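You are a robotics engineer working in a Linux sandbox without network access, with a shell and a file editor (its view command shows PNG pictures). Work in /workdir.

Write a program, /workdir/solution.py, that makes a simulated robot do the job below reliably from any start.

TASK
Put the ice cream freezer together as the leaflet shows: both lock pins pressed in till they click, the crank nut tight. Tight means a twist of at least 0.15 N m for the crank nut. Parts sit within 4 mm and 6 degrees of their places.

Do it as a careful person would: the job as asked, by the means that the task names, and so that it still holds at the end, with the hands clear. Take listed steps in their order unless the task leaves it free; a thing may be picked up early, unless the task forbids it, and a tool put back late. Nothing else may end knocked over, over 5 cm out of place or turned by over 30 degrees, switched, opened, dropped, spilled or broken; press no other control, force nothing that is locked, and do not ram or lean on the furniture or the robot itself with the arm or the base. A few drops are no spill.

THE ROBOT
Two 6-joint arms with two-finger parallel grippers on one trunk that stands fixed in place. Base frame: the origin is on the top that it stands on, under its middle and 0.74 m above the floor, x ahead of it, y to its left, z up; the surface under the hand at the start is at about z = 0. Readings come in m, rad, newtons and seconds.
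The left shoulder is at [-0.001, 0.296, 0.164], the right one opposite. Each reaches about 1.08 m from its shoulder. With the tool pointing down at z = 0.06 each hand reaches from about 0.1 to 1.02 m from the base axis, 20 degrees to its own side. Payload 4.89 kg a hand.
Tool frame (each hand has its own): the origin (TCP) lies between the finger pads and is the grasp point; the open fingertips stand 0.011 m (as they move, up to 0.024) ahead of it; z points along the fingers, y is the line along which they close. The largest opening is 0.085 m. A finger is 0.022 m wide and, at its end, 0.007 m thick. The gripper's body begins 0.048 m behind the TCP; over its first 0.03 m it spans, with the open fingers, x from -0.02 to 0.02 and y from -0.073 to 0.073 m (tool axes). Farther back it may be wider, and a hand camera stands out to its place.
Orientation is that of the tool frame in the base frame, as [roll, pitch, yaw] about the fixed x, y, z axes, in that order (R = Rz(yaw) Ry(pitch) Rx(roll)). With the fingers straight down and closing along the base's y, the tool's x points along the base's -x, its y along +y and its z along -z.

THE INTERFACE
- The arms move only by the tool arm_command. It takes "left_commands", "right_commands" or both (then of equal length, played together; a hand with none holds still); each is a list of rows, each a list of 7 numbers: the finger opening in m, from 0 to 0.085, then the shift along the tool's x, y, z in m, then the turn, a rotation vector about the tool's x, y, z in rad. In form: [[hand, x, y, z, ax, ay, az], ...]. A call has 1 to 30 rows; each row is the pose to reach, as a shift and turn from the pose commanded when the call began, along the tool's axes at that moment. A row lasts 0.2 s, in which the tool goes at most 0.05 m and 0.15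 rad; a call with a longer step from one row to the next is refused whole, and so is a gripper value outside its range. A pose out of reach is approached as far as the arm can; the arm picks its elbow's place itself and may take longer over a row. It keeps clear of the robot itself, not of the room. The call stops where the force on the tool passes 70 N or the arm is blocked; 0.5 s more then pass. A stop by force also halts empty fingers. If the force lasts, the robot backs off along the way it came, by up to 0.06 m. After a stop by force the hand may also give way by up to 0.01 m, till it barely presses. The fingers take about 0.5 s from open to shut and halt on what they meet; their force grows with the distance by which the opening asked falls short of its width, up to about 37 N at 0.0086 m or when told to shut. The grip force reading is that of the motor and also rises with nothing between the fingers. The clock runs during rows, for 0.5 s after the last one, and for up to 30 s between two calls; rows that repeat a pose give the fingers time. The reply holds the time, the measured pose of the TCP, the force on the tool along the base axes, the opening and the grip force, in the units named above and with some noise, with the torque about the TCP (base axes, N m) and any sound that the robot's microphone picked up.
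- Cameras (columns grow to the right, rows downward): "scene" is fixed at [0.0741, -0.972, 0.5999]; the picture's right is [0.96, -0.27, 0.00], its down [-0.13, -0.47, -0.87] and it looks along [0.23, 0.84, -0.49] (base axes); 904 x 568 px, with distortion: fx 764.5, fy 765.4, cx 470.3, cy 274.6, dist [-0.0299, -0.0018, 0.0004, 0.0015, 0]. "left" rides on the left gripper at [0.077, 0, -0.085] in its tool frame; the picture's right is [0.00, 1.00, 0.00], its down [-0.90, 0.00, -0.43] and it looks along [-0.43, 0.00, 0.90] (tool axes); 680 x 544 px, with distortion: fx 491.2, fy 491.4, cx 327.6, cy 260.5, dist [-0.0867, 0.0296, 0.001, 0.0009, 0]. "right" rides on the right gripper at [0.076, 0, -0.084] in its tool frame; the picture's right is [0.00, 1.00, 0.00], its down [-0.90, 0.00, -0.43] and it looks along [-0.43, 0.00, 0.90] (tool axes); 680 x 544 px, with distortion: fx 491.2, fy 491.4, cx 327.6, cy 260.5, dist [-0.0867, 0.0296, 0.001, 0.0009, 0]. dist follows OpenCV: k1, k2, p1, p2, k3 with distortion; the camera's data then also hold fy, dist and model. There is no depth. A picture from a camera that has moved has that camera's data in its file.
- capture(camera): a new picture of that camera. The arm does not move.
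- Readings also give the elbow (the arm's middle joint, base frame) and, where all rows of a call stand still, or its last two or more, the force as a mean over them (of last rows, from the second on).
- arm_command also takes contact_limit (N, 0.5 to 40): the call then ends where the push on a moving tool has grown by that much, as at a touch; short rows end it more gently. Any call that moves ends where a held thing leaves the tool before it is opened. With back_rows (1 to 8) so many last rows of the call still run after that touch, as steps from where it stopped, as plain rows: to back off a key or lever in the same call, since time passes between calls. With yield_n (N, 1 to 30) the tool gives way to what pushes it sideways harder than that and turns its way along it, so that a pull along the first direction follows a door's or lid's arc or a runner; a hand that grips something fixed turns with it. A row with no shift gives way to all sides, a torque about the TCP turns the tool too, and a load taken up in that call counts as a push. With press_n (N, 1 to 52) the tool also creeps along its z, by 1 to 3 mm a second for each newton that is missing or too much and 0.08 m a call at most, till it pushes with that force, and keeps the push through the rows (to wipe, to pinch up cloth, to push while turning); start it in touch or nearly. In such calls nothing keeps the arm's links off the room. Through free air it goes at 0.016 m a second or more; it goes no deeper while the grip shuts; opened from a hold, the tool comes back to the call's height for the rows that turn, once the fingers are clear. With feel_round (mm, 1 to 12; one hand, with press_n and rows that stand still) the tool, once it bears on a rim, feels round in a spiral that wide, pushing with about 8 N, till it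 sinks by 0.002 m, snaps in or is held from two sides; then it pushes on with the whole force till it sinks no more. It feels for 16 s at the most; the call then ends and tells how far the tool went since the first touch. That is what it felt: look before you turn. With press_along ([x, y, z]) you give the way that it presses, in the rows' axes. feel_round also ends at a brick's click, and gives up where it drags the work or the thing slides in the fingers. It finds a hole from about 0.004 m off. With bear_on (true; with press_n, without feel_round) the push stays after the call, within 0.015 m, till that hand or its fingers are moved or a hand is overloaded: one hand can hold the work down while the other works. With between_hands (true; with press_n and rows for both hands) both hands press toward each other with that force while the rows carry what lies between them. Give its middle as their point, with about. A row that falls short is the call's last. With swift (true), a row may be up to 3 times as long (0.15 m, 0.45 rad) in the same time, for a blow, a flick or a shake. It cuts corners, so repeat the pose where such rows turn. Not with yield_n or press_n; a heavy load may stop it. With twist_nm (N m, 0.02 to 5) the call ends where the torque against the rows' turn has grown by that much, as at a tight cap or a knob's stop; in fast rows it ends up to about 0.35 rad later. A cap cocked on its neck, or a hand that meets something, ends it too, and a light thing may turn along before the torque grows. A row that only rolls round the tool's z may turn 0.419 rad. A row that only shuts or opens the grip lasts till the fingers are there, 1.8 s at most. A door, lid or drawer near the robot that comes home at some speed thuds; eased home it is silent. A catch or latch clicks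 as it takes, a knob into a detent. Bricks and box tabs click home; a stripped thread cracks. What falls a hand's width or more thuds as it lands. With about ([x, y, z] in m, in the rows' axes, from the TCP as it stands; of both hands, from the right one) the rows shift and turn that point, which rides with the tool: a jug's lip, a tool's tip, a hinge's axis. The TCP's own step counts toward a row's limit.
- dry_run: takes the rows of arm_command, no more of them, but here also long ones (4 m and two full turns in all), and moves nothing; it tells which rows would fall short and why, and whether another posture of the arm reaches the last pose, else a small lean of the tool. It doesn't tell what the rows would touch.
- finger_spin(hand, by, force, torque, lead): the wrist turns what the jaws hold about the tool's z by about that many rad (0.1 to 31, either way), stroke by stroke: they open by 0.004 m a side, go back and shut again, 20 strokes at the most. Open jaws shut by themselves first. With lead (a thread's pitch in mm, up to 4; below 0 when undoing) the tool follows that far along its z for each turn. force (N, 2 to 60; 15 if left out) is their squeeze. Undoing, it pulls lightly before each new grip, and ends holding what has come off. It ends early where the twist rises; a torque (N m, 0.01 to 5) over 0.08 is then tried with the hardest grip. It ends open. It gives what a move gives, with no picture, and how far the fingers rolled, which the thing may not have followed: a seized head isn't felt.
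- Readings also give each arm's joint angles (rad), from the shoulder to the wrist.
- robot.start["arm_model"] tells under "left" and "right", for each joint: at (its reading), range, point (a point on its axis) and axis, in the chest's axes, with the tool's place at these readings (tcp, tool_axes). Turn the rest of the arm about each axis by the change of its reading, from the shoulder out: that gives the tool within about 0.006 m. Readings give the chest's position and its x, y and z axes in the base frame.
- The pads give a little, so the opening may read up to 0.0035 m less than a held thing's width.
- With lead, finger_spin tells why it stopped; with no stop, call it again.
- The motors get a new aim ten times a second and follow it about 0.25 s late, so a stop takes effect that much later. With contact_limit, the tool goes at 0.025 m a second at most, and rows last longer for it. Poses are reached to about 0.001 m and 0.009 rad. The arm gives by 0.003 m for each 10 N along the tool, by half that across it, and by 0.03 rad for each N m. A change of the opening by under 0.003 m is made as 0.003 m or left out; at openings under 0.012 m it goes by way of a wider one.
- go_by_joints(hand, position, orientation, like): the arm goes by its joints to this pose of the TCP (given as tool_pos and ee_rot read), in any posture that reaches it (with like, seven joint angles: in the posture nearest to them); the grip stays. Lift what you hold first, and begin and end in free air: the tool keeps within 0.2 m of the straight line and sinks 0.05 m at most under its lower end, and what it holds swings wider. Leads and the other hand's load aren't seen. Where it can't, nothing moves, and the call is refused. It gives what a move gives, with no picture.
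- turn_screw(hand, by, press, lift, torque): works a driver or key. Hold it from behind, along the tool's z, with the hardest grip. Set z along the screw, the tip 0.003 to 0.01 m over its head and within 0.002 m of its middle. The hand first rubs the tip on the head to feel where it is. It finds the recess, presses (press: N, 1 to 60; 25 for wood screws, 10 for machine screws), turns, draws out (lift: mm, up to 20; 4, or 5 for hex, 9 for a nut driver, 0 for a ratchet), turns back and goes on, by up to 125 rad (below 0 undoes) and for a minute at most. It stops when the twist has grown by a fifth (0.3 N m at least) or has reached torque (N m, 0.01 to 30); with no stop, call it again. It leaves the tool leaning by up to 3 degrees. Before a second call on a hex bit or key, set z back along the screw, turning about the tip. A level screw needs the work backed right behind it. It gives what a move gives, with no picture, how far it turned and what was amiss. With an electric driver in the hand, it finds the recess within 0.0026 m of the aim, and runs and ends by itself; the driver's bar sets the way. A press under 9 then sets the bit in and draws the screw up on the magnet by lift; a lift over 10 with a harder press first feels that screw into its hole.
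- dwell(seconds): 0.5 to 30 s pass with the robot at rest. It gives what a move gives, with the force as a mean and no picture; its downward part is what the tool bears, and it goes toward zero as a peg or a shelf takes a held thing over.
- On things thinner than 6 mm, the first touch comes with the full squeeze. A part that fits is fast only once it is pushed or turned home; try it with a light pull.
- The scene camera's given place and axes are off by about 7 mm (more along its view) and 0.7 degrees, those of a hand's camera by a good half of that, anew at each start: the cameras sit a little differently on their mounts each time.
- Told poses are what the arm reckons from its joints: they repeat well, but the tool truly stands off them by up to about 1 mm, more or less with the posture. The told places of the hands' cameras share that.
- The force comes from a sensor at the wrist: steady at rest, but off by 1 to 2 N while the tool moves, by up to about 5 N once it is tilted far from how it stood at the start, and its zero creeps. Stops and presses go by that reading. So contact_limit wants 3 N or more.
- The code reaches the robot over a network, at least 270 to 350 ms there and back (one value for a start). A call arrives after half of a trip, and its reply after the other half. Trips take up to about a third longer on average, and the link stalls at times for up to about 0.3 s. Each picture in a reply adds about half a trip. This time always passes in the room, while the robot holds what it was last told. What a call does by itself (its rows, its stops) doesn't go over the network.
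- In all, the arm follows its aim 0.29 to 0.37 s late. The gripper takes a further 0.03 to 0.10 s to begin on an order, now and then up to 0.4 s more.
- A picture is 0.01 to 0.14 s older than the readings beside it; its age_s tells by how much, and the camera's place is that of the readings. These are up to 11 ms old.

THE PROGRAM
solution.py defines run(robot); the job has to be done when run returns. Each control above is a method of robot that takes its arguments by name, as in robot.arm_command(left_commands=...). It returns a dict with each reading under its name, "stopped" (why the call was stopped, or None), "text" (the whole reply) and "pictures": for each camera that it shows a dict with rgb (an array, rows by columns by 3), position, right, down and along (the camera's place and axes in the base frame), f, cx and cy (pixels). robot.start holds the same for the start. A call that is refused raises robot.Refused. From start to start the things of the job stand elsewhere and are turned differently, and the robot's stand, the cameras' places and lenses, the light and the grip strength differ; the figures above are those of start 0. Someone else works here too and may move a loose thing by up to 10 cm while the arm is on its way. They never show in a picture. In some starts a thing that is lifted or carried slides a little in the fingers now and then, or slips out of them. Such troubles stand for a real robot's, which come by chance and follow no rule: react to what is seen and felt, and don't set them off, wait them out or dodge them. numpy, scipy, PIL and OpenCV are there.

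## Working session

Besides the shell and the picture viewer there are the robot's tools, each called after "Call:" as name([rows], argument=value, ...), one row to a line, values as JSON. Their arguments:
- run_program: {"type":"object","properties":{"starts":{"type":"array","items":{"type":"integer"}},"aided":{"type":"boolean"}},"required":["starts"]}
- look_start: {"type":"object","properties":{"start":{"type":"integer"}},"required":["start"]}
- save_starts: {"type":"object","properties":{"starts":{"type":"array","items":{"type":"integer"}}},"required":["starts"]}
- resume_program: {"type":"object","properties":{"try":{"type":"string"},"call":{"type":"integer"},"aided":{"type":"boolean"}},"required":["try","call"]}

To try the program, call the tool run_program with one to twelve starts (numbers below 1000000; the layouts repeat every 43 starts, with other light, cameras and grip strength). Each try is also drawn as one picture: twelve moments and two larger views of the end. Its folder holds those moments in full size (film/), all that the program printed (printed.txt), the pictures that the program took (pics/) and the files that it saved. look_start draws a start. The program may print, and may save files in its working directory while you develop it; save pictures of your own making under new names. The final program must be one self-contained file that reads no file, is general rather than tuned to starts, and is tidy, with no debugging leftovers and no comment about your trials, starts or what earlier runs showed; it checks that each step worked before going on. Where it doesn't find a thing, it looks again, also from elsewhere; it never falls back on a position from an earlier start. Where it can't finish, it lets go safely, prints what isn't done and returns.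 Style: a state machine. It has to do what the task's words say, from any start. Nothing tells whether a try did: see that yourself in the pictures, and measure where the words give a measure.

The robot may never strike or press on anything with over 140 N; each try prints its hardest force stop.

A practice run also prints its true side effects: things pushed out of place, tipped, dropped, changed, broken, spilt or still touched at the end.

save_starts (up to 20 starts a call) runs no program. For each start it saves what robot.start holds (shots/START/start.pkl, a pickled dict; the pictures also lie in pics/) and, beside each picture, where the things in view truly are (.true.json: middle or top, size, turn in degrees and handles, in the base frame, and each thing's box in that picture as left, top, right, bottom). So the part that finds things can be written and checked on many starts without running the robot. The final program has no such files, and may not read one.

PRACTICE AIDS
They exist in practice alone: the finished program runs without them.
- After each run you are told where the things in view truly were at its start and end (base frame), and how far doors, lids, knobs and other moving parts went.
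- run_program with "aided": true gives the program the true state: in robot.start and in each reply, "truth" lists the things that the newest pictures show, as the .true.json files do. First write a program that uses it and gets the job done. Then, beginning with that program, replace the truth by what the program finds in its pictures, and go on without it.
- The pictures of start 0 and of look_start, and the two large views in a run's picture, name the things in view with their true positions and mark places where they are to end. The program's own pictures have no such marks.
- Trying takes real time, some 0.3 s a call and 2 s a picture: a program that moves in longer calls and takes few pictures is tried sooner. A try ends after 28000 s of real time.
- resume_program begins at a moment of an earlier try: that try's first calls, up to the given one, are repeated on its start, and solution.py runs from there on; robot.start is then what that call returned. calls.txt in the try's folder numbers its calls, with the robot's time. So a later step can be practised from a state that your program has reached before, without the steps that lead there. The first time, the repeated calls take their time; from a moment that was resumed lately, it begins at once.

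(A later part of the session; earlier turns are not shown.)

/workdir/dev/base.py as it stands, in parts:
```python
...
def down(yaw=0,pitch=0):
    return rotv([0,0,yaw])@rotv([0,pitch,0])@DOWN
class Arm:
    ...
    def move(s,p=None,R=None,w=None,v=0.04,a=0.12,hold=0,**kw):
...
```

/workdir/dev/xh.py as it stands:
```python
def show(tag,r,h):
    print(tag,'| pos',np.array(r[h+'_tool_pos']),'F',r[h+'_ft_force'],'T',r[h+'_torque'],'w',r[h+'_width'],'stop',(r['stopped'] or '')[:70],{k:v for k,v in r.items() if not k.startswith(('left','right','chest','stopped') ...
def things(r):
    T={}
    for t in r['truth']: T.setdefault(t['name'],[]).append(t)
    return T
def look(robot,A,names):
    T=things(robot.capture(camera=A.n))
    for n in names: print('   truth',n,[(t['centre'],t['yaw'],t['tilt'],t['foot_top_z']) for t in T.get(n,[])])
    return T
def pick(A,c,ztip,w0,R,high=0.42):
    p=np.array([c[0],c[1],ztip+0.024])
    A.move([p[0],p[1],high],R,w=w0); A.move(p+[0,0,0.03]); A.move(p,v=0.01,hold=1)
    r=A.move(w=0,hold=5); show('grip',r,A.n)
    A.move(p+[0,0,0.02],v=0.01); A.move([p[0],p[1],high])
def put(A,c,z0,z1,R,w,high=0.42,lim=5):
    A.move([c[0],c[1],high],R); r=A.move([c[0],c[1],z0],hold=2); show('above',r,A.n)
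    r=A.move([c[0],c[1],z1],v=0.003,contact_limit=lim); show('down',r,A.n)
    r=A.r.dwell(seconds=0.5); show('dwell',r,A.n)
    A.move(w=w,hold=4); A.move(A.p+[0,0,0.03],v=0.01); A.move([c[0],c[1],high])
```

Call:
run_program(starts=[25,68,111], aided=true)

```text
start 25: the program ran to its end; ended at 133 s after 58 calls; force stops 0; side effects: none; picture: runs/013_start25/film.png
truly, at the start (base frame, m): freezer tub middle [0.367, 0.086, 0.094], turned -88.0 degrees; cream can middle [0.534, 0.508, 0.064], turned 146.0 degrees; dasher middle [0.387, 0.39, 0.104], turned -98.0 degrees; can lid middle [0.234, 0.296, 0.015], turned 80.0 degrees; freezer bridge middle [0.499, -0.205, 0.009], turned -73.0 degrees; bearing bush middle [0.294, -0.303, 0.012], turned -10.0 degrees; freezer crank middle [0.28, -0.116, 0.026], turned 165.0 degrees; lock pin middle [0.513, -0.016, 0.011], turned -106.0 degrees; lock pin middle [0.304, -0.441, 0.011], turned 145.0 degrees; crank nut middle [0.152, -0.054, 0.012], turned -142.0 degrees; leaflet middle [0.681, 0.095, 0.133], turned -90.0 degrees; pin holder middle [0.375, -0.18, 0.015], turned -90.0 degrees
truly, at the end (base frame, m): freezer tub middle [0.367, 0.086, 0.094], turned -88.0 degrees; cream can middle [0.534, 0.508, 0.064], turned 146.0 degrees; dasher middle [0.387, 0.39, 0.104], turned -98.0 degrees; can lid middle [0.234, 0.296, 0.015], turned 80.0 degrees; freezer bridge middle [0.503, -0.203, 0.009], turned -75.0 degrees; bearing bush middle [0.294, -0.303, 0.012], turned -10.0 degrees; freezer crank middle [0.28, -0.116, 0.026], turned 165.0 degrees; lock pin middle [0.513, -0.016, 0.011], turned -106.0 degrees; lock pin middle [0.304, -0.441, 0.011], turned 145.0 degrees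; crank nut middle [0.152, -0.054, 0.012], turned -142.0 degrees; pin holder middle [0.375, -0.18, 0.015], turned -90.0 degrees; leaflet middle [0.681, 0.095, 0.133], turned -90.0 degrees
] w 0.05 stop  {'time_s': 15.7}
STOP stopped in row 8 (right hand): the force on the tool changed by as much as was asked; the 
down | pos [ 0.4994 -0.2051  0.0235] F [0.0, 0.0, -2.3] T [0.04, 0.04, 0.03] w 0.05 stop stopped in row 8 (right hand): the force on the tool changed by as muc {'time_s': 21.9}
   truth freezer bridge [([0.499, -0.205, 0.009], -73.0, 0, [0.0, 0.018])]
0.0235 0.04 35.6 0.05
lift | pos [ 0.4982 -0.2063  0.2996] F [0.0, 0.3, -4.6] T [-0.04, 0.0, 0.0] w 0.05 stop  {'time_s': 40.9}
STOP stopped in row 8 (right hand): the force on the tool changed by as much as was asked; the 
down | pos [ 0.4993 -0.2052  0.0232] F [-0.3, -0.2, -2.5] T [0.06, -0.01, 0.01] w 0.05 stop stopped in row 8 (right hand): the force on the tool changed by as muc {'time_s': 47.1}
   truth freezer bridge [([0.499, -0.205, 0.009], -73.0, 0, [0.0, 0.018])]
0.028 0.02 35.5 0.05
lift | pos [ 0.4991 -0.2046  0.3001] F [0.0, 0.3, -5.2] T [-0.01, 0.02, -0.02] w 0.05 stop  {'time_s': 67.4}
STOP stopped in row 8 (right hand): the force on the tool changed by as much as was asked; the 
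down | pos [ 0.4985 -0.2051  0.0278] F [0.5, 0.7, -2.4] T [-0.09, 0.07, 0.03] w 0.05 stop stopped in row 8 (right hand): the force on the tool changed by as muc {'time_s': 73.7}
   truth freezer bridge [([0.498, -0.205, 0.009], -73.0, 0, [0.0, 0.018])]
0.028 0.04 36.3 0.05
STOP stopped in row 5 (right hand): the held thing left the tool; the commanded pose is now the
lift | pos [ 0.4977 -0.2037  0.2082] F [0.1, 0.4, -0.1] T [-0.06, 0.02, -0.01] w 0.0 stop stopped in row 5 (right hand): the held thing left the tool; the comma {'time_s': 92.2}
   truth freezer bridge [([0.501, -0.204, 0.009], -73.0, 0, [0.0, 0.018])]
0.0235 0.04 36.2 0.05
lift | pos [ 0.5005 -0.2037  0.2999] F [0.2, 0.2, -5.0] T [-0.01, 0.01, -0.02] w 0.05 stop  {'time_s': 107.7}
STOP stopped in row 7 (right hand): the force on the tool changed by as much as was asked; the 
down | pos [ 0.5007 -0.2042  0.0308] F [0.5, 0.2, -2.6] T [-0.04, 0.01, 0.03] w 0.05 stop stopped in row 7 (right hand): the force on the tool changed by as muc {'time_s': 113.4}
   truth freezer bridge [([0.501, -0.204, 0.009], -75.0, 0, [0.0, 0.018])]
0.028 0.04 35.5 0.05
STOP stopped in row 7 (right hand): the held thing left the tool; the commanded pose is now the
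lift | pos [ 0.5011 -0.2037  0.2998] F [0.3, -0.2, 0.0] T [0.05, 0.08, 0.0] w 0.0 stop stopped in row 7 (right hand): the held thing left the tool; the comma {'time_s': 132.4, 'heard': 'thud'}

start 68: the program ran to its end; ended at 154 s after 66 calls; force stops 0; side effects: none; picture: runs/013_start68/film.png
truly, at the start (base frame, m): freezer tub middle [0.367, 0.086, 0.094], turned -88.0 degrees; cream can middle [0.534, 0.508, 0.064], turned 146.0 degrees; dasher middle [0.387, 0.39, 0.104], turned -98.0 degrees; can lid middle [0.234, 0.296, 0.015], turned 80.0 degrees; freezer bridge middle [0.499, -0.205, 0.009], turned -73.0 degrees; bearing bush middle [0.294, -0.303, 0.012], turned -10.0 degrees; freezer crank middle [0.28, -0.116, 0.026], turned 165.0 degrees; lock pin middle [0.513, -0.016, 0.011], turned -106.0 degrees; lock pin middle [0.304, -0.441, 0.011], turned 145.0 degrees; crank nut middle [0.152, -0.054, 0.012], turned -142.0 degrees; leaflet middle [0.681, 0.095, 0.133], turned -90.0 degrees; pin holder middle [0.375, -0.18, 0.015], turned -90.0 degrees
truly, at the end (base frame, m): freezer tub middle [0.367, 0.086, 0.094], turned -88.0 degrees; cream can middle [0.534, 0.508, 0.064], turned 146.0 degrees; dasher middle [0.387, 0.39, 0.104], turned -98.0 degrees; can lid middle [0.234, 0.296, 0.015], turned 80.0 degrees; freezer bridge middle [0.499, -0.206, 0.009], turned -73.0 degrees; bearing bush middle [0.294, -0.303, 0.012], turned -10.0 degrees; freezer crank middle [0.28, -0.116, 0.026], turned 165.0 degrees; lock pin middle [0.513, -0.016, 0.011], turned -106.0 degrees; lock pin middle [0.304, -0.441, 0.011], turned 145.0 degrees; crank nut middle [0.152, -0.054, 0.012], turned -142.0 degrees; pin holder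 middle [0.375, -0.18, 0.015], turned -90.0 degrees; leaflet middle [0.681, 0.095, 0.133], turned -90.0 degrees
0] w 0.05 stop stopped in row 8 (right hand): the force on the tool changed by as muc {'time_s': 22.4}
   truth freezer bridge [([0.499, -0.206, 0.009], -73.0, 0, [0.0, 0.018])]
0.0235 0.04 40.2 0.05
lift | pos [ 0.498  -0.2061  0.3003] F [0.2, 0.3, -5.0] T [-0.03, 0.05, -0.02] w 0.05 stop  {'time_s': 41.4}
STOP stopped in row 8 (right hand): the force on the tool changed by as much as was asked; the 
down | pos [ 0.499  -0.2058  0.0237] F [0.3, 0.4, -2.4] T [-0.05, 0.1, 0.05] w 0.05 stop stopped in row 8 (right hand): the force on the tool changed by as muc {'time_s': 47.6}
   truth freezer bridge [([0.499, -0.206, 0.009], -73.0, 0, [0.0, 0.018])]
0.028 0.02 40.2 0.05
lift | pos [ 0.4978 -0.207   0.2994] F [-0.1, 0.1, -5.2] T [0.0, 0.02, 0.0] w 0.05 stop  {'time_s': 68.0}
STOP stopped in row 8 (right hand): the force on the tool changed by as much as was asked; the 
down | pos [ 0.4991 -0.2063  0.0278] F [0.3, 0.2, -2.6] T [-0.06, 0.05, -0.01] w 0.05 stop stopped in row 8 (right hand): the force on the tool changed by as muc {'time_s': 74.2}
   truth freezer bridge [([0.499, -0.206, 0.009], -73.0, 0, [0.0, 0.018])]
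0.028 0.04 39.3 0.05
lift | pos [ 0.4988 -0.2066  0.3006] F [0.1, 0.2, -5.9] T [-0.02, 0.03, -0.02] w 0.05 stop  {'time_s': 93.2}
STOP stopped in row 8 (right hand): the force on the tool changed by as much as was asked; the 
down | pos [ 0.4989 -0.2057  0.0281] F [0.4, 0.3, -2.7] T [-0.04, 0.06, 0.03] w 0.05 stop stopped in row 8 (right hand): the force on the tool changed by as muc {'time_s': 99.4}
   truth freezer bridge [([0.499, -0.206, 0.009], -73.0, 0, [0.0, 0.018])]
0.0235 0.04 40.0 0.05
lift | pos [ 0.498  -0.2061  0.3009] F [0.2, 0.2, -5.4] T [-0.02, 0.04, -0.02] w 0.05 stop  {'time_s': 118.4}
STOP stopped in row 8 (right hand): the force on the tool changed by as much as was asked; the 
down | pos [ 0.4991 -0.206   0.0235] F [0.1, -0.5, -2.9] T [0.08, 0.06, 0.01] w 0.05 stop stopped in row 8 (right hand): the force on the tool changed by as muc {'time_s': 124.7}
   truth freezer bridge [([0.499, -0.206, 0.009], -73.0, 0, [0.0, 0.018])]
0.028 0.04 40.1 0.05
lift | pos [ 0.4987 -0.2055  0.3004] F [0.4, 0.4, -5.1] T [-0.05, 0.08, -0.01] w 0.05 stop  {'time_s': 143.7}
STOP stopped in row 8 (right hand): the force on the tool changed by as much as was asked; the 
down | pos [ 0.4986 -0.206   0.0284] F [0.6, 0.1, -2.6] T [-0.07, 0.07, 0.0] w 0.05 stop stopped in row 8 (right hand): the force on the tool changed by as muc {'time_s': 149.9}

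start 111: the program ran to its end; ended at 161 s after 66 calls; force stops 0; side effects: none; picture: runs/013_start111/film.png
truly, at the start (base frame, m): freezer tub middle [0.367, 0.086, 0.094], turned -88.0 degrees; cream can middle [0.534, 0.508, 0.064], turned 146.0 degrees; dasher middle [0.387, 0.39, 0.104], turned -98.0 degrees; can lid middle [0.234, 0.296, 0.015], turned 80.0 degrees; freezer bridge middle [0.499, -0.206, 0.009], turned -73.0 degrees; bearing bush middle [0.294, -0.303, 0.012], turned -10.0 degrees; freezer crank middle [0.28, -0.116, 0.026], turned 165.0 degrees; lock pin middle [0.513, -0.016, 0.011], turned -106.0 degrees; lock pin middle [0.304, -0.441, 0.011], turned 145.0 degrees; leaflet middle [0.681, 0.095, 0.133], turned -90.0 degrees; pin holder middle [0.375, -0.18, 0.015], turned -90.0 degrees
truly, at the end (base frame, m): freezer tub middle [0.367, 0.086, 0.094], turned -88.0 degrees; cream can middle [0.534, 0.508, 0.064], turned 146.0 degrees; dasher middle [0.387, 0.39, 0.104], turned -98.0 degrees; can lid middle [0.234, 0.296, 0.015], turned 80.0 degrees; freezer bridge middle [0.503, -0.205, 0.009], turned -73.0 degrees; bearing bush middle [0.294, -0.303, 0.012], turned -10.0 degrees; freezer crank middle [0.28, -0.116, 0.026], turned 165.0 degrees; lock pin middle [0.513, -0.016, 0.011], turned -106.0 degrees; lock pin middle [0.304, -0.441, 0.011], turned 145.0 degrees; pin holder middle [0.375, -0.18, 0.015], turned -90.0 degrees; leaflet middle [0.681, 0.095, 0.133], turned -90.0 degrees
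op stopped in row 8 (right hand): the force on the tool changed by as muc {'time_s': 22.5}
   truth freezer bridge [([0.499, -0.206, 0.009], -73.0, 0, [0.0, 0.018])]
0.0235 0.04 37.5 0.05
lift | pos [ 0.4972 -0.2068  0.3002] F [-0.4, 0.2, -5.4] T [-0.02, -0.06, -0.01] w 0.05 stop  {'time_s': 42.3}
STOP stopped in row 8 (right hand): the force on the tool changed by as much as was asked; the 
down | pos [ 0.4988 -0.2062  0.0237] F [0.4, 0.1, -2.7] T [-0.05, 0.03, 0.0] w 0.05 stop stopped in row 8 (right hand): the force on the tool changed by as muc {'time_s': 48.7}
   truth freezer bridge [([0.5, -0.206, 0.009], -73.0, 0, [0.0, 0.018])]
0.028 0.02 38.0 0.05
lift | pos [ 0.4993 -0.2052  0.3003] F [-0.3, -0.3, -5.7] T [0.05, -0.05, -0.02] w 0.05 stop  {'time_s': 70.0}
STOP stopped in row 8 (right hand): the force on the tool changed by as much as was asked; the 
down | pos [ 0.4993 -0.2055  0.0281] F [0.5, 0.2, -3.2] T [-0.02, 0.04, 0.03] w 0.05 stop stopped in row 8 (right hand): the force on the tool changed by as muc {'time_s': 76.4}
   truth freezer bridge [([0.5, -0.206, 0.009], -73.0, 0, [0.0, 0.018])]
0.028 0.04 38.3 0.05
lift | pos [ 0.5    -0.2059  0.3005] F [-0.5, 0.1, -6.0] T [0.0, -0.07, -0.02] w 0.05 stop  {'time_s': 96.5}
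STOP stopped in row 8 (right hand): the force on the tool changed by as much as was asked; the 
down | pos [ 0.4999 -0.2062  0.0281] F [-0.1, 0.6, -3.2] T [-0.07, -0.05, 0.0] w 0.05 stop stopped in row 8 (right hand): the force on the tool changed by as muc {'time_s': 102.9}
   truth freezer bridge [([0.501, -0.206, 0.009], -73.0, 0, [0.0, 0.018])]
0.0235 0.04 37.6 0.05
lift | pos [ 0.5005 -0.2062  0.3004] F [-0.6, 0.3, -5.4] T [-0.04, -0.1, -0.02] w 0.05 stop  {'time_s': 124.9}
STOP stopped in row 8 (right hand): the force on the tool changed by as much as was asked; the 
down | pos [ 0.5014 -0.2058  0.0232] F [-0.9, -0.3, -2.3] T [0.03, -0.14, -0.02] w 0.05 stop stopped in row 8 (right hand): the force on the tool changed by as muc {'time_s': 131.3}
   truth freezer bridge [([0.502, -0.206, 0.009], -73.0, 0, [0.0, 0.018])]
0.028 0.04 37.7 0.05
lift | pos [ 0.5013 -0.2064  0.2999] F [-0.4, 0.0, -5.8] T [-0.01, -0.06, -0.03] w 0.05 stop  {'time_s': 151.2}
STOP stopped in row 8 (right hand): the force on the tool changed by as much as was asked; the 
down | pos [ 0.5022 -0.2058  0.0275] F [0.0, 0.3, -3.3] T [-0.02, -0.05, 0.01] w 0.05 stop stopped in row 8 (right hand): the force on the tool changed by as muc {'time_s': 157.5}
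```

```bash
cd /workdir && for d in runs/013*; do echo $d; cut -c1-170 $d/printed.txt | grep -v STOP; done
```

```text
runs/013_start111
   truth freezer bridge [([0.499, -0.206, 0.009], -73.0, 0, [0.0, 0.018])]
0.0235 0.02 37.5 0.05
lift | pos [ 0.499 -0.206  0.3  ] F [0.1, 0.1, -5.4] T [-0.02, 0.02, -0.01] w 0.05 stop  {'time_s': 16.0}
down | pos [ 0.4989 -0.2061  0.0233] F [-0.4, -0.1, -3.5] T [0.0, -0.05, 0.03] w 0.05 stop stopped in row 8 (right hand): the force on the tool changed by as muc {'time_s
   truth freezer bridge [([0.499, -0.206, 0.009], -73.0, 0, [0.0, 0.018])]
0.0235 0.04 37.5 0.05
lift | pos [ 0.4972 -0.2068  0.3002] F [-0.4, 0.2, -5.4] T [-0.02, -0.06, -0.01] w 0.05 stop  {'time_s': 42.3}
down | pos [ 0.4988 -0.2062  0.0237] F [0.4, 0.1, -2.7] T [-0.05, 0.03, 0.0] w 0.05 stop stopped in row 8 (right hand): the force on the tool changed by as muc {'time_s':
   truth freezer bridge [([0.5, -0.206, 0.009], -73.0, 0, [0.0, 0.018])]
0.028 0.02 38.0 0.05
lift | pos [ 0.4993 -0.2052  0.3003] F [-0.3, -0.3, -5.7] T [0.05, -0.05, -0.02] w 0.05 stop  {'time_s': 70.0}
down | pos [ 0.4993 -0.2055  0.0281] F [0.5, 0.2, -3.2] T [-0.02, 0.04, 0.03] w 0.05 stop stopped in row 8 (right hand): the force on the tool changed by as muc {'time_s'
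   truth freezer bridge [([0.5, -0.206, 0.009], -73.0, 0, [0.0, 0.018])]
0.028 0.04 38.3 0.05
lift | pos [ 0.5    -0.2059  0.3005] F [-0.5, 0.1, -6.0] T [0.0, -0.07, -0.02] w 0.05 stop  {'time_s': 96.5}
down | pos [ 0.4999 -0.2062  0.0281] F [-0.1, 0.6, -3.2] T [-0.07, -0.05, 0.0] w 0.05 stop stopped in row 8 (right hand): the force on the tool changed by as muc {'time_s
   truth freezer bridge [([0.501, -0.206, 0.009], -73.0, 0, [0.0, 0.018])]
0.0235 0.04 37.6 0.05
lift | pos [ 0.5005 -0.2062  0.3004] F [-0.6, 0.3, -5.4] T [-0.04, -0.1, -0.02] w 0.05 stop  {'time_s': 124.9}
down | pos [ 0.5014 -0.2058  0.0232] F [-0.9, -0.3, -2.3] T [0.03, -0.14, -0.02] w 0.05 stop stopped in row 8 (right hand): the force on the tool changed by as muc {'time
   truth freezer bridge [([0.502, -0.206, 0.009], -73.0, 0, [0.0, 0.018])]
0.028 0.04 37.7 0.05
lift | pos [ 0.5013 -0.2064  0.2999] F [-0.4, 0.0, -5.8] T [-0.01, -0.06, -0.03] w 0.05 stop  {'time_s': 151.2}
down | pos [ 0.5022 -0.2058  0.0275] F [0.0, 0.3, -3.3] T [-0.02, -0.05, 0.01] w 0.05 stop stopped in row 8 (right hand): the force on the tool changed by as muc {'time_s
runs/013_start25
   truth freezer bridge [([0.499, -0.205, 0.009], -73.0, 0, [0.0, 0.018])]
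0.0235 0.02 36.0 0.05
lift | pos [ 0.4992 -0.2053  0.3006] F [0.1, 0.1, -4.8] T [0.01, 0.02, -0.01] w 0.05 stop  {'time_s': 15.7}
down | pos [ 0.4994 -0.2051  0.0235] F [0.0, 0.0, -2.3] T [0.04, 0.04, 0.03] w 0.05 stop stopped in row 8 (right hand): the force on the tool changed by as muc {'time_s':
   truth freezer bridge [([0.499, -0.205, 0.009], -73.0, 0, [0.0, 0.018])]
0.0235 0.04 35.6 0.05
lift | pos [ 0.4982 -0.2063  0.2996] F [0.0, 0.3, -4.6] T [-0.04, 0.0, 0.0] w 0.05 stop  {'time_s': 40.9}
down | pos [ 0.4993 -0.2052  0.0232] F [-0.3, -0.2, -2.5] T [0.06, -0.01, 0.01] w 0.05 stop stopped in row 8 (right hand): the force on the tool changed by as muc {'time_
   truth freezer bridge [([0.499, -0.205, 0.009], -73.0, 0, [0.0, 0.018])]
0.028 0.02 35.5 0.05
lift | pos [ 0.4991 -0.2046  0.3001] F [0.0, 0.3, -5.2] T [-0.01, 0.02, -0.02] w 0.05 stop  {'time_s': 67.4}
down | pos [ 0.4985 -0.2051  0.0278] F [0.5, 0.7, -2.4] T [-0.09, 0.07, 0.03] w 0.05 stop stopped in row 8 (right hand): the force on the tool changed by as muc {'time_s'
   truth freezer bridge [([0.498, -0.205, 0.009], -73.0, 0, [0.0, 0.018])]
0.028 0.04 36.3 0.05
lift | pos [ 0.4977 -0.2037  0.2082] F [0.1, 0.4, -0.1] T [-0.06, 0.02, -0.01] w 0.0 stop stopped in row 5 (right hand): the held thing left the tool; the comma {'time_s'
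   truth freezer bridge [([0.501, -0.204, 0.009], -73.0, 0, [0.0, 0.018])]
0.0235 0.04 36.2 0.05
lift | pos [ 0.5005 -0.2037  0.2999] F [0.2, 0.2, -5.0] T [-0.01, 0.01, -0.02] w 0.05 stop  {'time_s': 107.7}
down | pos [ 0.5007 -0.2042  0.0308] F [0.5, 0.2, -2.6] T [-0.04, 0.01, 0.03] w 0.05 stop stopped in row 7 (right hand): the force on the tool changed by as muc {'time_s'
   truth freezer bridge [([0.501, -0.204, 0.009], -75.0, 0, [0.0, 0.018])]
0.028 0.04 35.5 0.05
lift | pos [ 0.5011 -0.2037  0.2998] F [0.3, -0.2, 0.0] T [0.05, 0.08, 0.0] w 0.0 stop stopped in row 7 (right hand): the held thing left the tool; the comma {'time_s': 1
runs/013_start68
   truth freezer bridge [([0.499, -0.205, 0.009], -73.0, 0, [0.0, 0.018])]
0.0235 0.02 39.7 0.05
lift | pos [ 0.4993 -0.2052  0.3003] F [0.4, 0.2, -5.3] T [-0.01, 0.1, -0.02] w 0.05 stop  {'time_s': 16.1}
down | pos [ 0.4991 -0.2055  0.0234] F [0.0, 0.3, -4.9] T [-0.03, -0.01, 0.0] w 0.05 stop stopped in row 8 (right hand): the force on the tool changed by as muc {'time_s'
   truth freezer bridge [([0.499, -0.206, 0.009], -73.0, 0, [0.0, 0.018])]
0.0235 0.04 40.2 0.05
lift | pos [ 0.498  -0.2061  0.3003] F [0.2, 0.3, -5.0] T [-0.03, 0.05, -0.02] w 0.05 stop  {'time_s': 41.4}
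down | pos [ 0.499  -0.2058  0.0237] F [0.3, 0.4, -2.4] T [-0.05, 0.1, 0.05] w 0.05 stop stopped in row 8 (right hand): the force on the tool changed by as muc {'time_s':
   truth freezer bridge [([0.499, -0.206, 0.009], -73.0, 0, [0.0, 0.018])]
0.028 0.02 40.2 0.05
lift | pos [ 0.4978 -0.207   0.2994] F [-0.1, 0.1, -5.2] T [0.0, 0.02, 0.0] w 0.05 stop  {'time_s': 68.0}
down | pos [ 0.4991 -0.2063  0.0278] F [0.3, 0.2, -2.6] T [-0.06, 0.05, -0.01] w 0.05 stop stopped in row 8 (right hand): the force on the tool changed by as muc {'time_s
   truth freezer bridge [([0.499, -0.206, 0.009], -73.0, 0, [0.0, 0.018])]
0.028 0.04 39.3 0.05
lift | pos [ 0.4988 -0.2066  0.3006] F [0.1, 0.2, -5.9] T [-0.02, 0.03, -0.02] w 0.05 stop  {'time_s': 93.2}
down | pos [ 0.4989 -0.2057  0.0281] F [0.4, 0.3, -2.7] T [-0.04, 0.06, 0.03] w 0.05 stop stopped in row 8 (right hand): the force on the tool changed by as muc {'time_s'
   truth freezer bridge [([0.499, -0.206, 0.009], -73.0, 0, [0.0, 0.018])]
0.0235 0.04 40.0 0.05
lift | pos [ 0.498  -0.2061  0.3009] F [0.2, 0.2, -5.4] T [-0.02, 0.04, -0.02] w 0.05 stop  {'time_s': 118.4}
down | pos [ 0.4991 -0.206   0.0235] F [0.1, -0.5, -2.9] T [0.08, 0.06, 0.01] w 0.05 stop stopped in row 8 (right hand): the force on the tool changed by as muc {'time_s'
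   truth freezer bridge [([0.499, -0.206, 0.009], -73.0, 0, [0.0, 0.018])]
0.028 0.04 40.1 0.05
lift | pos [ 0.4987 -0.2055  0.3004] F [0.4, 0.4, -5.1] T [-0.05, 0.08, -0.01] w 0.05 stop  {'time_s': 143.7}
down | pos [ 0.4986 -0.206   0.0284] F [0.6, 0.1, -2.6] T [-0.07, 0.07, 0.0] w 0.05 stop stopped in row 8 (right hand): the force on the tool changed by as muc {'time_s':
```

```bash
cd /workdir && tail -1 runs/011_start25/calls.txt
cat > dev/x4.py <<'E'
def run(robot):
    L=Arm(robot,'left'); R=Arm(robot,'right'); A=R
    tub=np.array([0.3667,0.086,0]); ty=np.radians(-88); ax=np.array([np.cos(ty),np.sin(ty),0])
    for c,py,s,yaw in (([0.513,-0.016,0.011],-106,1,90),([0.304,-0.441,0.011],145,-1,10)):
        u=np.array([np.cos(np.radians(py)),np.sin(np.radians(py)),0]); head=np.array(c)-u*0.0115
        Q=down(np.radians(py+180),np.pi/4); loc=np.array([-0.004,0,0.024-0.007])
        p=head-Q@loc
        A.move([p[0],p[1],0.4],down(np.radians(py+180)),w=0.04); A.move(p+[0,0,0.25],Q); A.move(p+[0,0,0.03]); r=A.move(p,v=0.005,hold=1); show('at',r,'right')
        r=A.move(w=0,hold=5); show('grip',r,'right')
        A.move(p+[0,0,0.02],v=0.01); A.move(p+[0,0,0.33],v=0.025); look(robot,A,['lock pin'])
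        V=down(np.radians(yaw),-np.pi/4); h=tub+s*0.1*ax
        at=lambda tipz: h+[0,0,tipz+0.034]-V@loc
        A.move(at(0.3),V,v=0.025); A.move(at(0.2),v=0.025,hold=2); look(robot,A,['lock pin'])
        r=A.move(at(0.168),v=0.002,contact_limit=5); show('in',r,'right'); print(at(0.168)); look(robot,A,['lock pin'])
        A.move(w=0.04,hold=3); A.move(A.p+[0,0,0.06],v=0.01); look(robot,A,['lock pin','freezer bridge'])
        A.move(h+[0,0,0.33],down(np.radians(yaw)),w=0); A.move(h+[0,0,0.27]); 
        r=A.move(h+[0,0,0.228],v=0.002,contact_limit=4); show('touch',r,'right'); p0=A.p.copy()
        for k in range(24):
            r=A.move(p0-[0,0,0.0015*(k+1)],hold=1); show('push',r,'right')
            if r['right_ft_force'][2]>50: break
        look(robot,A,['lock pin','freezer bridge','freezer tub'])
        A.move(h+[0,0,0.3],v=0.01); look(robot,A,['lock pin','freezer bridge','freezer tub']); A.move([0.4,-0.2,0.42],down())
E
cat dev/base.py dev/xh.py dev/x4.py > solution.py
```

```text
84 179.6 s capture
```

Call:
resume_program(try="011_start25", call=83, aided=true)

```text
start 25: the program ran to its end; ended at 342 s after 94 calls; force stops 0; side effects: none; picture: runs/014_start25/film.png
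truly, at the start (base frame, m): freezer tub middle [0.367, 0.086, 0.094], turned -88.0 degrees; cream can middle [0.534, 0.508, 0.064], turned 146.0 degrees; dasher middle [0.387, 0.39, 0.104], turned -98.0 degrees; can lid middle [0.234, 0.296, 0.015], turned 80.0 degrees; freezer bridge middle [0.499, -0.205, 0.009], turned -73.0 degrees; bearing bush middle [0.294, -0.303, 0.012], turned -10.0 degrees; freezer crank middle [0.28, -0.116, 0.026], turned 165.0 degrees; lock pin middle [0.513, -0.016, 0.011], turned -106.0 degrees; lock pin middle [0.304, -0.441, 0.011], turned 145.0 degrees; crank nut middle [0.152, -0.054, 0.012], turned -142.0 degrees; leaflet middle [0.681, 0.095, 0.133], turned -90.0 degrees; pin holder middle [0.375, -0.18, 0.015], turned -90.0 degrees
truly, at the end (base frame, m): freezer tub middle [0.367, 0.085, 0.094], turned -89.0 degrees; cream can middle [0.366, 0.085, 0.08], turned 145.0 degrees; dasher middle [0.367, 0.085, 0.124], turned -98.0 degrees; can lid middle [0.366, 0.085, 0.15], turned 79.0 degrees; freezer bridge middle [0.481, -0.211, 0.009], turned -73.0 degrees; bearing bush middle [0.294, -0.303, 0.012], turned -10.0 degrees; freezer crank middle [0.28, -0.116, 0.026], turned 165.0 degrees; lock pin middle [0.369, -0.015, 0.174], turned -78.0 degrees; lock pin middle [0.364, 0.185, 0.174], turned -171.0 degrees; crank nut middle [0.152, -0.054, 0.012], turned -142.0 degrees; pin holder middle [0.375, -0.18, 0.015], turned -90.0 degrees
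 stop  {'time_s': 310.8}
push | pos [0.3641 0.1869 0.2393] F [1.2, 0.0, 16.3] T [-0.15, -0.02, 0.03] w 0.0 stop  {'time_s': 312.1}
push | pos [0.3642 0.1869 0.2388] F [1.0, -0.5, 18.2] T [-0.12, -0.03, 0.02] w 0.0 stop  {'time_s': 313.4}
push | pos [0.3642 0.1867 0.2335] F [1.5, -0.6, 11.0] T [-0.02, -0.08, 0.03] w 0.0 stop  {'time_s': 314.8}
push | pos [0.3641 0.1868 0.2323] F [1.9, -0.3, 11.1] T [-0.07, -0.01, 0.02] w 0.0 stop  {'time_s': 316.1, 'heard': 'snap'}
push | pos [0.3644 0.1865 0.2309] F [1.4, -0.3, 11.0] T [-0.07, -0.07, 0.01] w 0.0 stop  {'time_s': 317.5}
push | pos [0.3643 0.1866 0.2288] F [1.4, -0.5, 11.0] T [-0.07, -0.08, 0.03] w 0.0 stop  {'time_s': 318.8}
push | pos [0.3644 0.1866 0.2279] F [1.4, -0.4, 10.8] T [-0.08, -0.05, 0.02] w 0.0 stop  {'time_s': 320.2}
push | pos [0.3645 0.1864 0.2257] F [1.4, -0.5, 11.5] T [-0.03, -0.09, 0.02] w 0.0 stop  {'time_s': 321.6}
push | pos [0.3644 0.1866 0.2246] F [1.4, 0.1, 11.1] T [-0.09, -0.1, 0.01] w 0.0 stop  {'time_s': 322.9}
push | pos [0.3644 0.1863 0.2232] F [1.5, 0.4, 11.0] T [-0.08, -0.11, 0.02] w 0.0 stop  {'time_s': 324.2}
push | pos [0.3643 0.1864 0.2215] F [1.3, 0.2, 11.0] T [-0.05, -0.13, 0.04] w 0.0 stop  {'time_s': 325.6}
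push | pos [0.3645 0.1863 0.22  ] F [1.3, 0.1, 10.9] T [-0.06, -0.09, 0.03] w 0.0 stop  {'time_s': 326.9}
push | pos [0.3645 0.1863 0.2199] F [1.0, -0.4, 12.8] T [-0.05, -0.09, 0.03] w 0.0 stop  {'time_s': 328.2}
push | pos [0.3646 0.1863 0.2199] F [0.6, -1.4, 16.6] T [-0.05, -0.04, 0.03] w 0.0 stop  {'time_s': 329.6}
push | pos [0.3646 0.1862 0.2199] F [0.1, -1.5, 18.6] T [-0.1, -0.05, 0.02] w 0.0 stop  {'time_s': 330.9}
push | pos [0.3646 0.1862 0.2199] F [-0.4, -2.7, 22.9] T [-0.08, -0.02, 0.04] w 0.0 stop  {'time_s': 332.3}
push | pos [0.3646 0.1862 0.2199] F [-0.4, -2.8, 24.7] T [-0.13, 0.05, 0.02] w 0.0 stop  {'time_s': 333.6}
push | pos [0.3646 0.1862 0.2198] F [-1.1, -3.9, 28.9] T [-0.11, 0.03, 0.03] w 0.0 stop  {'time_s': 335.0}
   truth lock pin [([0.369, -0.015, 0.174], -78.0, 0, [0.151, 0.196]), ([0.364, 0.185, 0.174], -171.0, 0, [0.151, 0.196])]
   truth freezer bridge [([0.481, -0.211, 0.009], -73.0, 0, [0.0, 0.018])]
   truth freezer tub [([0.367, 0.085, 0.094], -89.0, 0, [0.0, 0.187])]
   truth lock pin [([0.369, -0.015, 0.174], -78.0, 0, [0.151, 0.196]), ([0.364, 0.185, 0.174], -171.0, 0, [0.151, 0.196])]
   truth freezer bridge [([0.481, -0.211, 0.009], -73.0, 0, [0.0, 0.018])]
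   truth freezer tub [([0.367, 0.085, 0.094], -89.0, 0, [0.0, 0.187])]
```

```bash
cd /workdir && cut -c1-170 runs/014_start25/printed.txt | grep -v STOP
```

```text
at | pos [0.5173 0.0017 0.0236] F [-0.7, 0.4, -0.1] T [-0.04, -0.08, 0.22] w 0.0404 stop  {'time_s': 187.0}
grip | pos [0.5171 0.0017 0.0247] F [-0.7, 0.7, 2.2] T [-0.16, -0.02, 0.19] w 0.022 stop  {'time_s': 189.6}
   truth lock pin [([0.513, -0.013, 0.341], -19.0, 89, [0.327, 0.354]), ([0.304, -0.441, 0.011], 145.0, 90, [0.0, 0.022])]
   truth lock pin [([0.369, -0.017, 0.224], -78.0, 1, [0.201, 0.247])]
in | pos [ 0.3692 -0.0294  0.2126] F [3.6, 0.6, -1.1] T [0.04, 0.02, 0.01] w 0.0216 stop stopped in row 16 (right hand): the force on the tool changed by as mu {'time_s':
[ 0.3702 -0.0288  0.2112]
   truth lock pin [([0.369, -0.016, 0.195], -78.0, 2, [0.172, 0.218])]
   truth lock pin [([0.369, -0.015, 0.195], -78.0, 2, [0.172, 0.218])]
   truth freezer bridge [([0.481, -0.211, 0.009], -73.0, 0, [0.0, 0.018])]
touch | pos [ 0.3701 -0.0146  0.2415] F [0.2, 0.7, 1.1] T [-0.05, 0.04, 0.01] w 0.0 stop stopped in row 18 (right hand): the force on the tool changed by as mu {'time_s':
push | pos [ 0.3702 -0.0145  0.2415] F [0.0, 0.5, 3.1] T [-0.03, 0.03, 0.01] w 0.0 stop  {'time_s': 220.8}
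push | pos [ 0.3697 -0.0144  0.2413] F [1.3, 0.9, 7.7] T [0.04, 0.03, 0.02] w 0.0 stop  {'time_s': 222.2}
push | pos [ 0.3703 -0.0147  0.241 ] F [-0.3, 1.2, 9.7] T [0.08, 0.05, 0.01] w 0.0 stop  {'time_s': 223.5}
push | pos [ 0.37   -0.0142  0.2405] F [0.8, 1.3, 11.8] T [0.06, 0.03, 0.01] w 0.0 stop  {'time_s': 224.8}
push | pos [ 0.3701 -0.014   0.24  ] F [0.4, 1.2, 14.2] T [-0.06, 0.02, 0.02] w 0.0 stop  {'time_s': 226.2}
push | pos [ 0.3702 -0.0144  0.2397] F [0.1, 2.3, 15.9] T [-0.02, 0.01, 0.01] w 0.0 stop  {'time_s': 227.6}
push | pos [ 0.3705 -0.0142  0.2392] F [-0.6, 1.7, 19.0] T [-0.01, 0.04, 0.01] w 0.0 stop  {'time_s': 228.9}
push | pos [ 0.3703 -0.0142  0.2366] F [-0.2, 2.4, 13.0] T [0.02, -0.02, 0.0] w 0.0 stop  {'time_s': 230.2}
push | pos [ 0.3702 -0.0142  0.2342] F [-0.1, 1.1, 13.3] T [0.1, 0.05, 0.02] w 0.0 stop  {'time_s': 231.6}
push | pos [ 0.3705 -0.0145  0.233 ] F [-0.4, 1.9, 13.1] T [0.07, 0.02, 0.03] w 0.0 stop  {'time_s': 232.9, 'heard': 'snap'}
push | pos [ 0.3702 -0.0141  0.2309] F [-0.2, 2.0, 12.8] T [0.02, 0.01, 0.03] w 0.0 stop  {'time_s': 234.3}
push | pos [ 0.3704 -0.0143  0.2296] F [0.1, 2.8, 13.2] T [0.04, 0.0, 0.04] w 0.0 stop  {'time_s': 235.6}
push | pos [ 0.37   -0.014   0.2282] F [0.4, 2.0, 13.6] T [0.12, -0.02, 0.05] w 0.0 stop  {'time_s': 236.9}
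push | pos [ 0.3703 -0.0142  0.2267] F [0.0, 2.4, 13.3] T [0.14, 0.04, 0.03] w 0.0 stop  {'time_s': 238.3}
push | pos [ 0.3699 -0.0141  0.2249] F [0.3, 2.3, 12.8] T [0.07, -0.01, 0.01] w 0.0 stop  {'time_s': 239.7}
push | pos [ 0.37   -0.0143  0.2235] F [0.3, 2.6, 13.0] T [0.11, 0.06, 0.01] w 0.0 stop  {'time_s': 241.0}
push | pos [ 0.3704 -0.0143  0.2224] F [0.0, 2.9, 13.2] T [0.04, 0.05, 0.0] w 0.0 stop  {'time_s': 242.3}
push | pos [ 0.3703 -0.014   0.2203] F [-0.2, 2.9, 13.0] T [0.03, 0.05, 0.02] w 0.0 stop  {'time_s': 243.7}
push | pos [ 0.3703 -0.0139  0.2199] F [-0.3, 2.8, 14.9] T [0.01, 0.09, 0.02] w 0.0 stop  {'time_s': 245.0}
push | pos [ 0.3703 -0.0138  0.2199] F [-1.0, 2.7, 18.1] T [-0.06, 0.11, 0.0] w 0.0 stop  {'time_s': 246.4}
push | pos [ 0.3702 -0.0137  0.2198] F [-1.8, 2.0, 22.8] T [-0.09, 0.15, 0.0] w 0.0 stop  {'time_s': 247.8}
push | pos [ 0.3702 -0.0136  0.2198] F [-2.3, 1.5, 25.3] T [-0.13, 0.12, 0.0] w 0.0 stop  {'time_s': 249.1}
push | pos [ 0.3702 -0.0136  0.2198] F [-3.1, 0.5, 30.2] T [-0.15, 0.15, 0.01] w 0.0 stop  {'time_s': 250.4}
push | pos [ 0.3701 -0.0137  0.2198] F [-3.5, 0.3, 32.3] T [-0.15, 0.15, 0.01] w 0.0 stop  {'time_s': 251.8}
   truth lock pin [([0.369, -0.015, 0.174], -78.0, 0, [0.151, 0.196])]
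   truth freezer bridge [([0.481, -0.211, 0.009], -73.0, 0, [0.0, 0.018])]
   truth freezer tub [([0.367, 0.085, 0.094], -89.0, 0, [0.0, 0.187])]
   truth lock pin [([0.369, -0.015, 0.174], -78.0, 0, [0.151, 0.196])]
   truth freezer bridge [([0.481, -0.211, 0.009], -73.0, 0, [0.0, 0.018])]
   truth freezer tub [([0.367, 0.085, 0.094], -89.0, 0, [0.0, 0.187])]
at | pos [ 0.322  -0.4535  0.0262] F [0.0, -1.2, 2.7] T [0.05, -0.15, -0.08] w 0.04 stop  {'time_s': 268.8}
grip | pos [ 0.322  -0.4535  0.0263] F [-0.1, -1.4, 2.6] T [0.09, -0.11, -0.1] w 0.022 stop  {'time_s': 271.1}
   truth lock pin [([0.369, -0.015, 0.174], -78.0, 0, [0.151, 0.196]), ([0.304, -0.441, 0.341], -126.0, 90, [0.33, 0.352])]
   truth lock pin [([0.369, -0.015, 0.174], -78.0, 0, [0.151, 0.196]), ([0.363, 0.185, 0.221], -170.0, 1, [0.199, 0.244])]
in | pos [0.3476 0.1828 0.2168] F [-0.2, -1.8, 0.7] T [0.06, -0.02, 0.21] w 0.022 stop stopped in row 16 (right hand): the force on the tool changed by as mu {'time_s': 2
[0.3486 0.1834 0.2112]
   truth lock pin [([0.369, -0.015, 0.174], -78.0, 0, [0.151, 0.196]), ([0.363, 0.185, 0.195], -171.0, 3, [0.172, 0.218])]
   truth lock pin [([0.369, -0.015, 0.174], -78.0, 0, [0.151, 0.196]), ([0.363, 0.185, 0.195], -171.0, 2, [0.172, 0.218])]
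   truth freezer bridge [([0.481, -0.211, 0.009], -73.0, 0, [0.0, 0.018])]
touch | pos [0.3638 0.1866 0.2415] F [0.1, 0.6, 0.4] T [-0.08, 0.04, 0.01] w 0.0 stop stopped in row 18 (right hand): the force on the tool changed by as mu {'time_s': 30
push | pos [0.3639 0.1866 0.2414] F [0.5, 0.6, 2.2] T [-0.11, 0.05, 0.01] w 0.0 stop  {'time_s': 304.1}
push | pos [0.3642 0.1866 0.2413] F [0.8, 0.0, 5.3] T [-0.05, 0.01, 0.02] w 0.0 stop  {'time_s': 305.4}
push | pos [0.364  0.1865 0.241 ] F [1.4, 0.1, 8.4] T [-0.1, -0.02, 0.02] w 0.0 stop  {'time_s': 306.8}
push | pos [0.3644 0.1868 0.2406] F [0.7, -0.3, 10.2] T [-0.08, 0.02, 0.03] w 0.0 stop  {'time_s': 308.1}
push | pos [0.3643 0.1868 0.2402] F [1.1, 0.0, 12.5] T [-0.12, -0.01, 0.03] w 0.0 stop  {'time_s': 309.5}
push | pos [0.3642 0.1868 0.2397] F [0.9, -0.2, 14.1] T [-0.1, -0.07, 0.03] w 0.0 stop  {'time_s': 310.8}
push | pos [0.3641 0.1869 0.2393] F [1.2, 0.0, 16.3] T [-0.15, -0.02, 0.03] w 0.0 stop  {'time_s': 312.1}
push | pos [0.3642 0.1869 0.2388] F [1.0, -0.5, 18.2] T [-0.12, -0.03, 0.02] w 0.0 stop  {'time_s': 313.4}
push | pos [0.3642 0.1867 0.2335] F [1.5, -0.6, 11.0] T [-0.02, -0.08, 0.03] w 0.0 stop  {'time_s': 314.8}
push | pos [0.3641 0.1868 0.2323] F [1.9, -0.3, 11.1] T [-0.07, -0.01, 0.02] w 0.0 stop  {'time_s': 316.1, 'heard': 'snap'}
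push | pos [0.3644 0.1865 0.2309] F [1.4, -0.3, 11.0] T [-0.07, -0.07, 0.01] w 0.0 stop  {'time_s': 317.5}
push | pos [0.3643 0.1866 0.2288] F [1.4, -0.5, 11.0] T [-0.07, -0.08, 0.03] w 0.0 stop  {'time_s': 318.8}
push | pos [0.3644 0.1866 0.2279] F [1.4, -0.4, 10.8] T [-0.08, -0.05, 0.02] w 0.0 stop  {'time_s': 320.2}
push | pos [0.3645 0.1864 0.2257] F [1.4, -0.5, 11.5] T [-0.03, -0.09, 0.02] w 0.0 stop  {'time_s': 321.6}
push | pos [0.3644 0.1866 0.2246] F [1.4, 0.1, 11.1] T [-0.09, -0.1, 0.01] w 0.0 stop  {'time_s': 322.9}
push | pos [0.3644 0.1863 0.2232] F [1.5, 0.4, 11.0] T [-0.08, -0.11, 0.02] w 0.0 stop  {'time_s': 324.2}
push | pos [0.3643 0.1864 0.2215] F [1.3, 0.2, 11.0] T [-0.05, -0.13, 0.04] w 0.0 stop  {'time_s': 325.6}
push | pos [0.3645 0.1863 0.22  ] F [1.3, 0.1, 10.9] T [-0.06, -0.09, 0.03] w 0.0 stop  {'time_s': 326.9}
push | pos [0.3645 0.1863 0.2199] F [1.0, -0.4, 12.8] T [-0.05, -0.09, 0.03] w 0.0 stop  {'time_s': 328.2}
push | pos [0.3646 0.1863 0.2199] F [0.6, -1.4, 16.6] T [-0.05, -0.04, 0.03] w 0.0 stop  {'time_s': 329.6}
push | pos [0.3646 0.1862 0.2199] F [0.1, -1.5, 18.6] T [-0.1, -0.05, 0.02] w 0.0 stop  {'time_s': 330.9}
push | pos [0.3646 0.1862 0.2199] F [-0.4, -2.7, 22.9] T [-0.08, -0.02, 0.04] w 0.0 stop  {'time_s': 332.3}
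push | pos [0.3646 0.1862 0.2199] F [-0.4, -2.8, 24.7] T [-0.13, 0.05, 0.02] w 0.0 stop  {'time_s': 333.6}
push | pos [0.3646 0.1862 0.2198] F [-1.1, -3.9, 28.9] T [-0.11, 0.03, 0.03] w 0.0 stop  {'time_s': 335.0}
   truth lock pin [([0.369, -0.015, 0.174], -78.0, 0, [0.151, 0.196]), ([0.364, 0.185, 0.174], -171.0, 0, [0.151, 0.196])]
   truth freezer bridge [([0.481, -0.211, 0.009], -73.0, 0, [0.0, 0.018])]
   truth freezer tub [([0.367, 0.085, 0.094], -89.0, 0, [0.0, 0.187])]
   truth lock pin [([0.369, -0.015, 0.174], -78.0, 0, [0.151, 0.196]), ([0.364, 0.185, 0.174], -171.0, 0, [0.151, 0.196])]
   truth freezer bridge [([0.481, -0.211, 0.009], -73.0, 0, [0.0, 0.018])]
   truth freezer tub [([0.367, 0.085, 0.094], -89.0, 0, [0.0, 0.187])]
```

```bash
cd /workdir && cat > dev/x5.py <<'E'
ALL=['cream can','dasher','can lid','freezer bridge','freezer tub','lock pin','bearing bush','freezer crank','crank nut']
def run(robot):
    L=Arm(robot,'left'); R=Arm(robot,'right')
    tub=np.array([0.3667,0.086,0]); ty=np.radians(-88); ax=np.array([np.cos(ty),np.sin(ty),0])
    L.move([0.45,0.42,0.42]); R.move([0.4,-0.45,0.42])
    off=np.array([0.0445,0,0]); Q=down(np.pi/2)
    pick(L,np.array([0.534,0.508,0])-off,0.100,0.02,Q)
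    put(L,tub-off,0.18,0.13,Q,0.02)
    pick(L,[0.387,0.39],0.14,0.04,down(),0.44)
    put(L,tub,0.22,0.17,down(),0.03,0.44)
    Q=down(np.pi-0.3,-0.35); c=np.array([0.234,0.296,0.020]); p=c-Q[:,2]*0.020
    L.move([0.35,0.33,0.4],down(2.0)); L.move(p+[0.03,0,0.15],Q,w=0.05); L.move(p+[0,0,0.04]); r=L.move(p,v=0.01,hold=1)
    r=L.move(w=0,hold=5); show('grip',r,'left')
    L.move(p+[0,0,0.03],v=0.01); d=np.array([0.13,0.06,0]); L.move(p+d+[0,0,0.03]); r=L.move(p+d-[0,0,0.005],v=0.003,contact_limit=4); show('set',r,'left')
    L.move(w=0.06,hold=4); L.move(L.p+[0,0,0.15]); L.move([0.36,0.356,0.25],down(2.0))
    t=look(robot,L,['can lid'])['can lid'][0]
    pick(L,t['centre'],0.0135,0.055,down(2.0))
    put(L,tub,0.275,0.16,down(2.0),0.05); look(robot,L,['can lid'])
    L.move([0.4,0.45,0.42],down())
    pick(R,[0.499,-0.2055],-0.001,0.065,down(np.radians(-73)))
    put(R,tub,0.265,0.19,down(ty),0.065); look(robot,R,['freezer bridge'])
    R.move([0.4,-0.2,0.42],down()); A=R
    for c,py,s,yaw in (([0.513,-0.016,0.011],-106,1,90),([0.304,-0.441,0.011],145,-1,10)):
        u=np.array([np.cos(np.radians(py)),np.sin(np.radians(py)),0]); head=np.array(c)-u*0.0115
        Q=down(np.radians(py+180),np.pi/4); loc=np.array([-0.004,0,0.024-0.006])
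        p=head-Q@loc
        A.move([p[0],p[1],0.4],down(np.radians(py+180)),w=0.04); A.move(p+[0,0,0.25],Q); A.move(p+[0,0,0.03]); r=A.move(p,v=0.005,hold=1); show('at',r,'right')
        r=A.move(w=0,hold=5); show('grip',r,'right')
        A.move(p+[0,0,0.02],v=0.01); A.move(p+[0,0,0.33],v=0.025)
        V=down(np.radians(yaw),-np.pi/4); h=tub+s*0.1*ax
        at=lambda tipz: h+[0,0,tipz+0.034]-V@loc
        A.move(at(0.3),V,v=0.025); A.move(at(0.2),v=0.025,hold=2); look(robot,A,['lock pin'])
        r=A.move(at(0.168),v=0.002,contact_limit=5); show('in',r,'right'); print(at(0.168))
        A.move(w=0.04,hold=3); A.move(A.p+[0,0,0.06],v=0.01)
        A.move(h+[0,0,0.33],down(np.radians(yaw)),w=0); A.move(h+[0,0,0.26]); 
        r=A.move(h+[0,0,0.228],v=0.002,contact_limit=4); show('touch',r,'right'); p0=A.p.copy()
        for k in range(10):
            r=A.move(p0-[0,0,0.003*(k+1)],hold=1); show('push',r,'right')
            if r['right_ft_force'][2]>50: break
        look(robot,A,['lock pin','freezer bridge','freezer tub'])
        A.move(h+[0,0,0.3],v=0.01); look(robot,A,['lock pin','freezer bridge','freezer tub']); A.move([0.4,-0.2,0.42],down())
    pick(R,[0.294,-0.303],0.0125,0.05,down())
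    put(R,tub,0.275,0.21,down(),0.045); look(robot,R,ALL)
E
cat dev/base.py dev/xh.py dev/x5.py > solution.py
```

```text
(no output)
```

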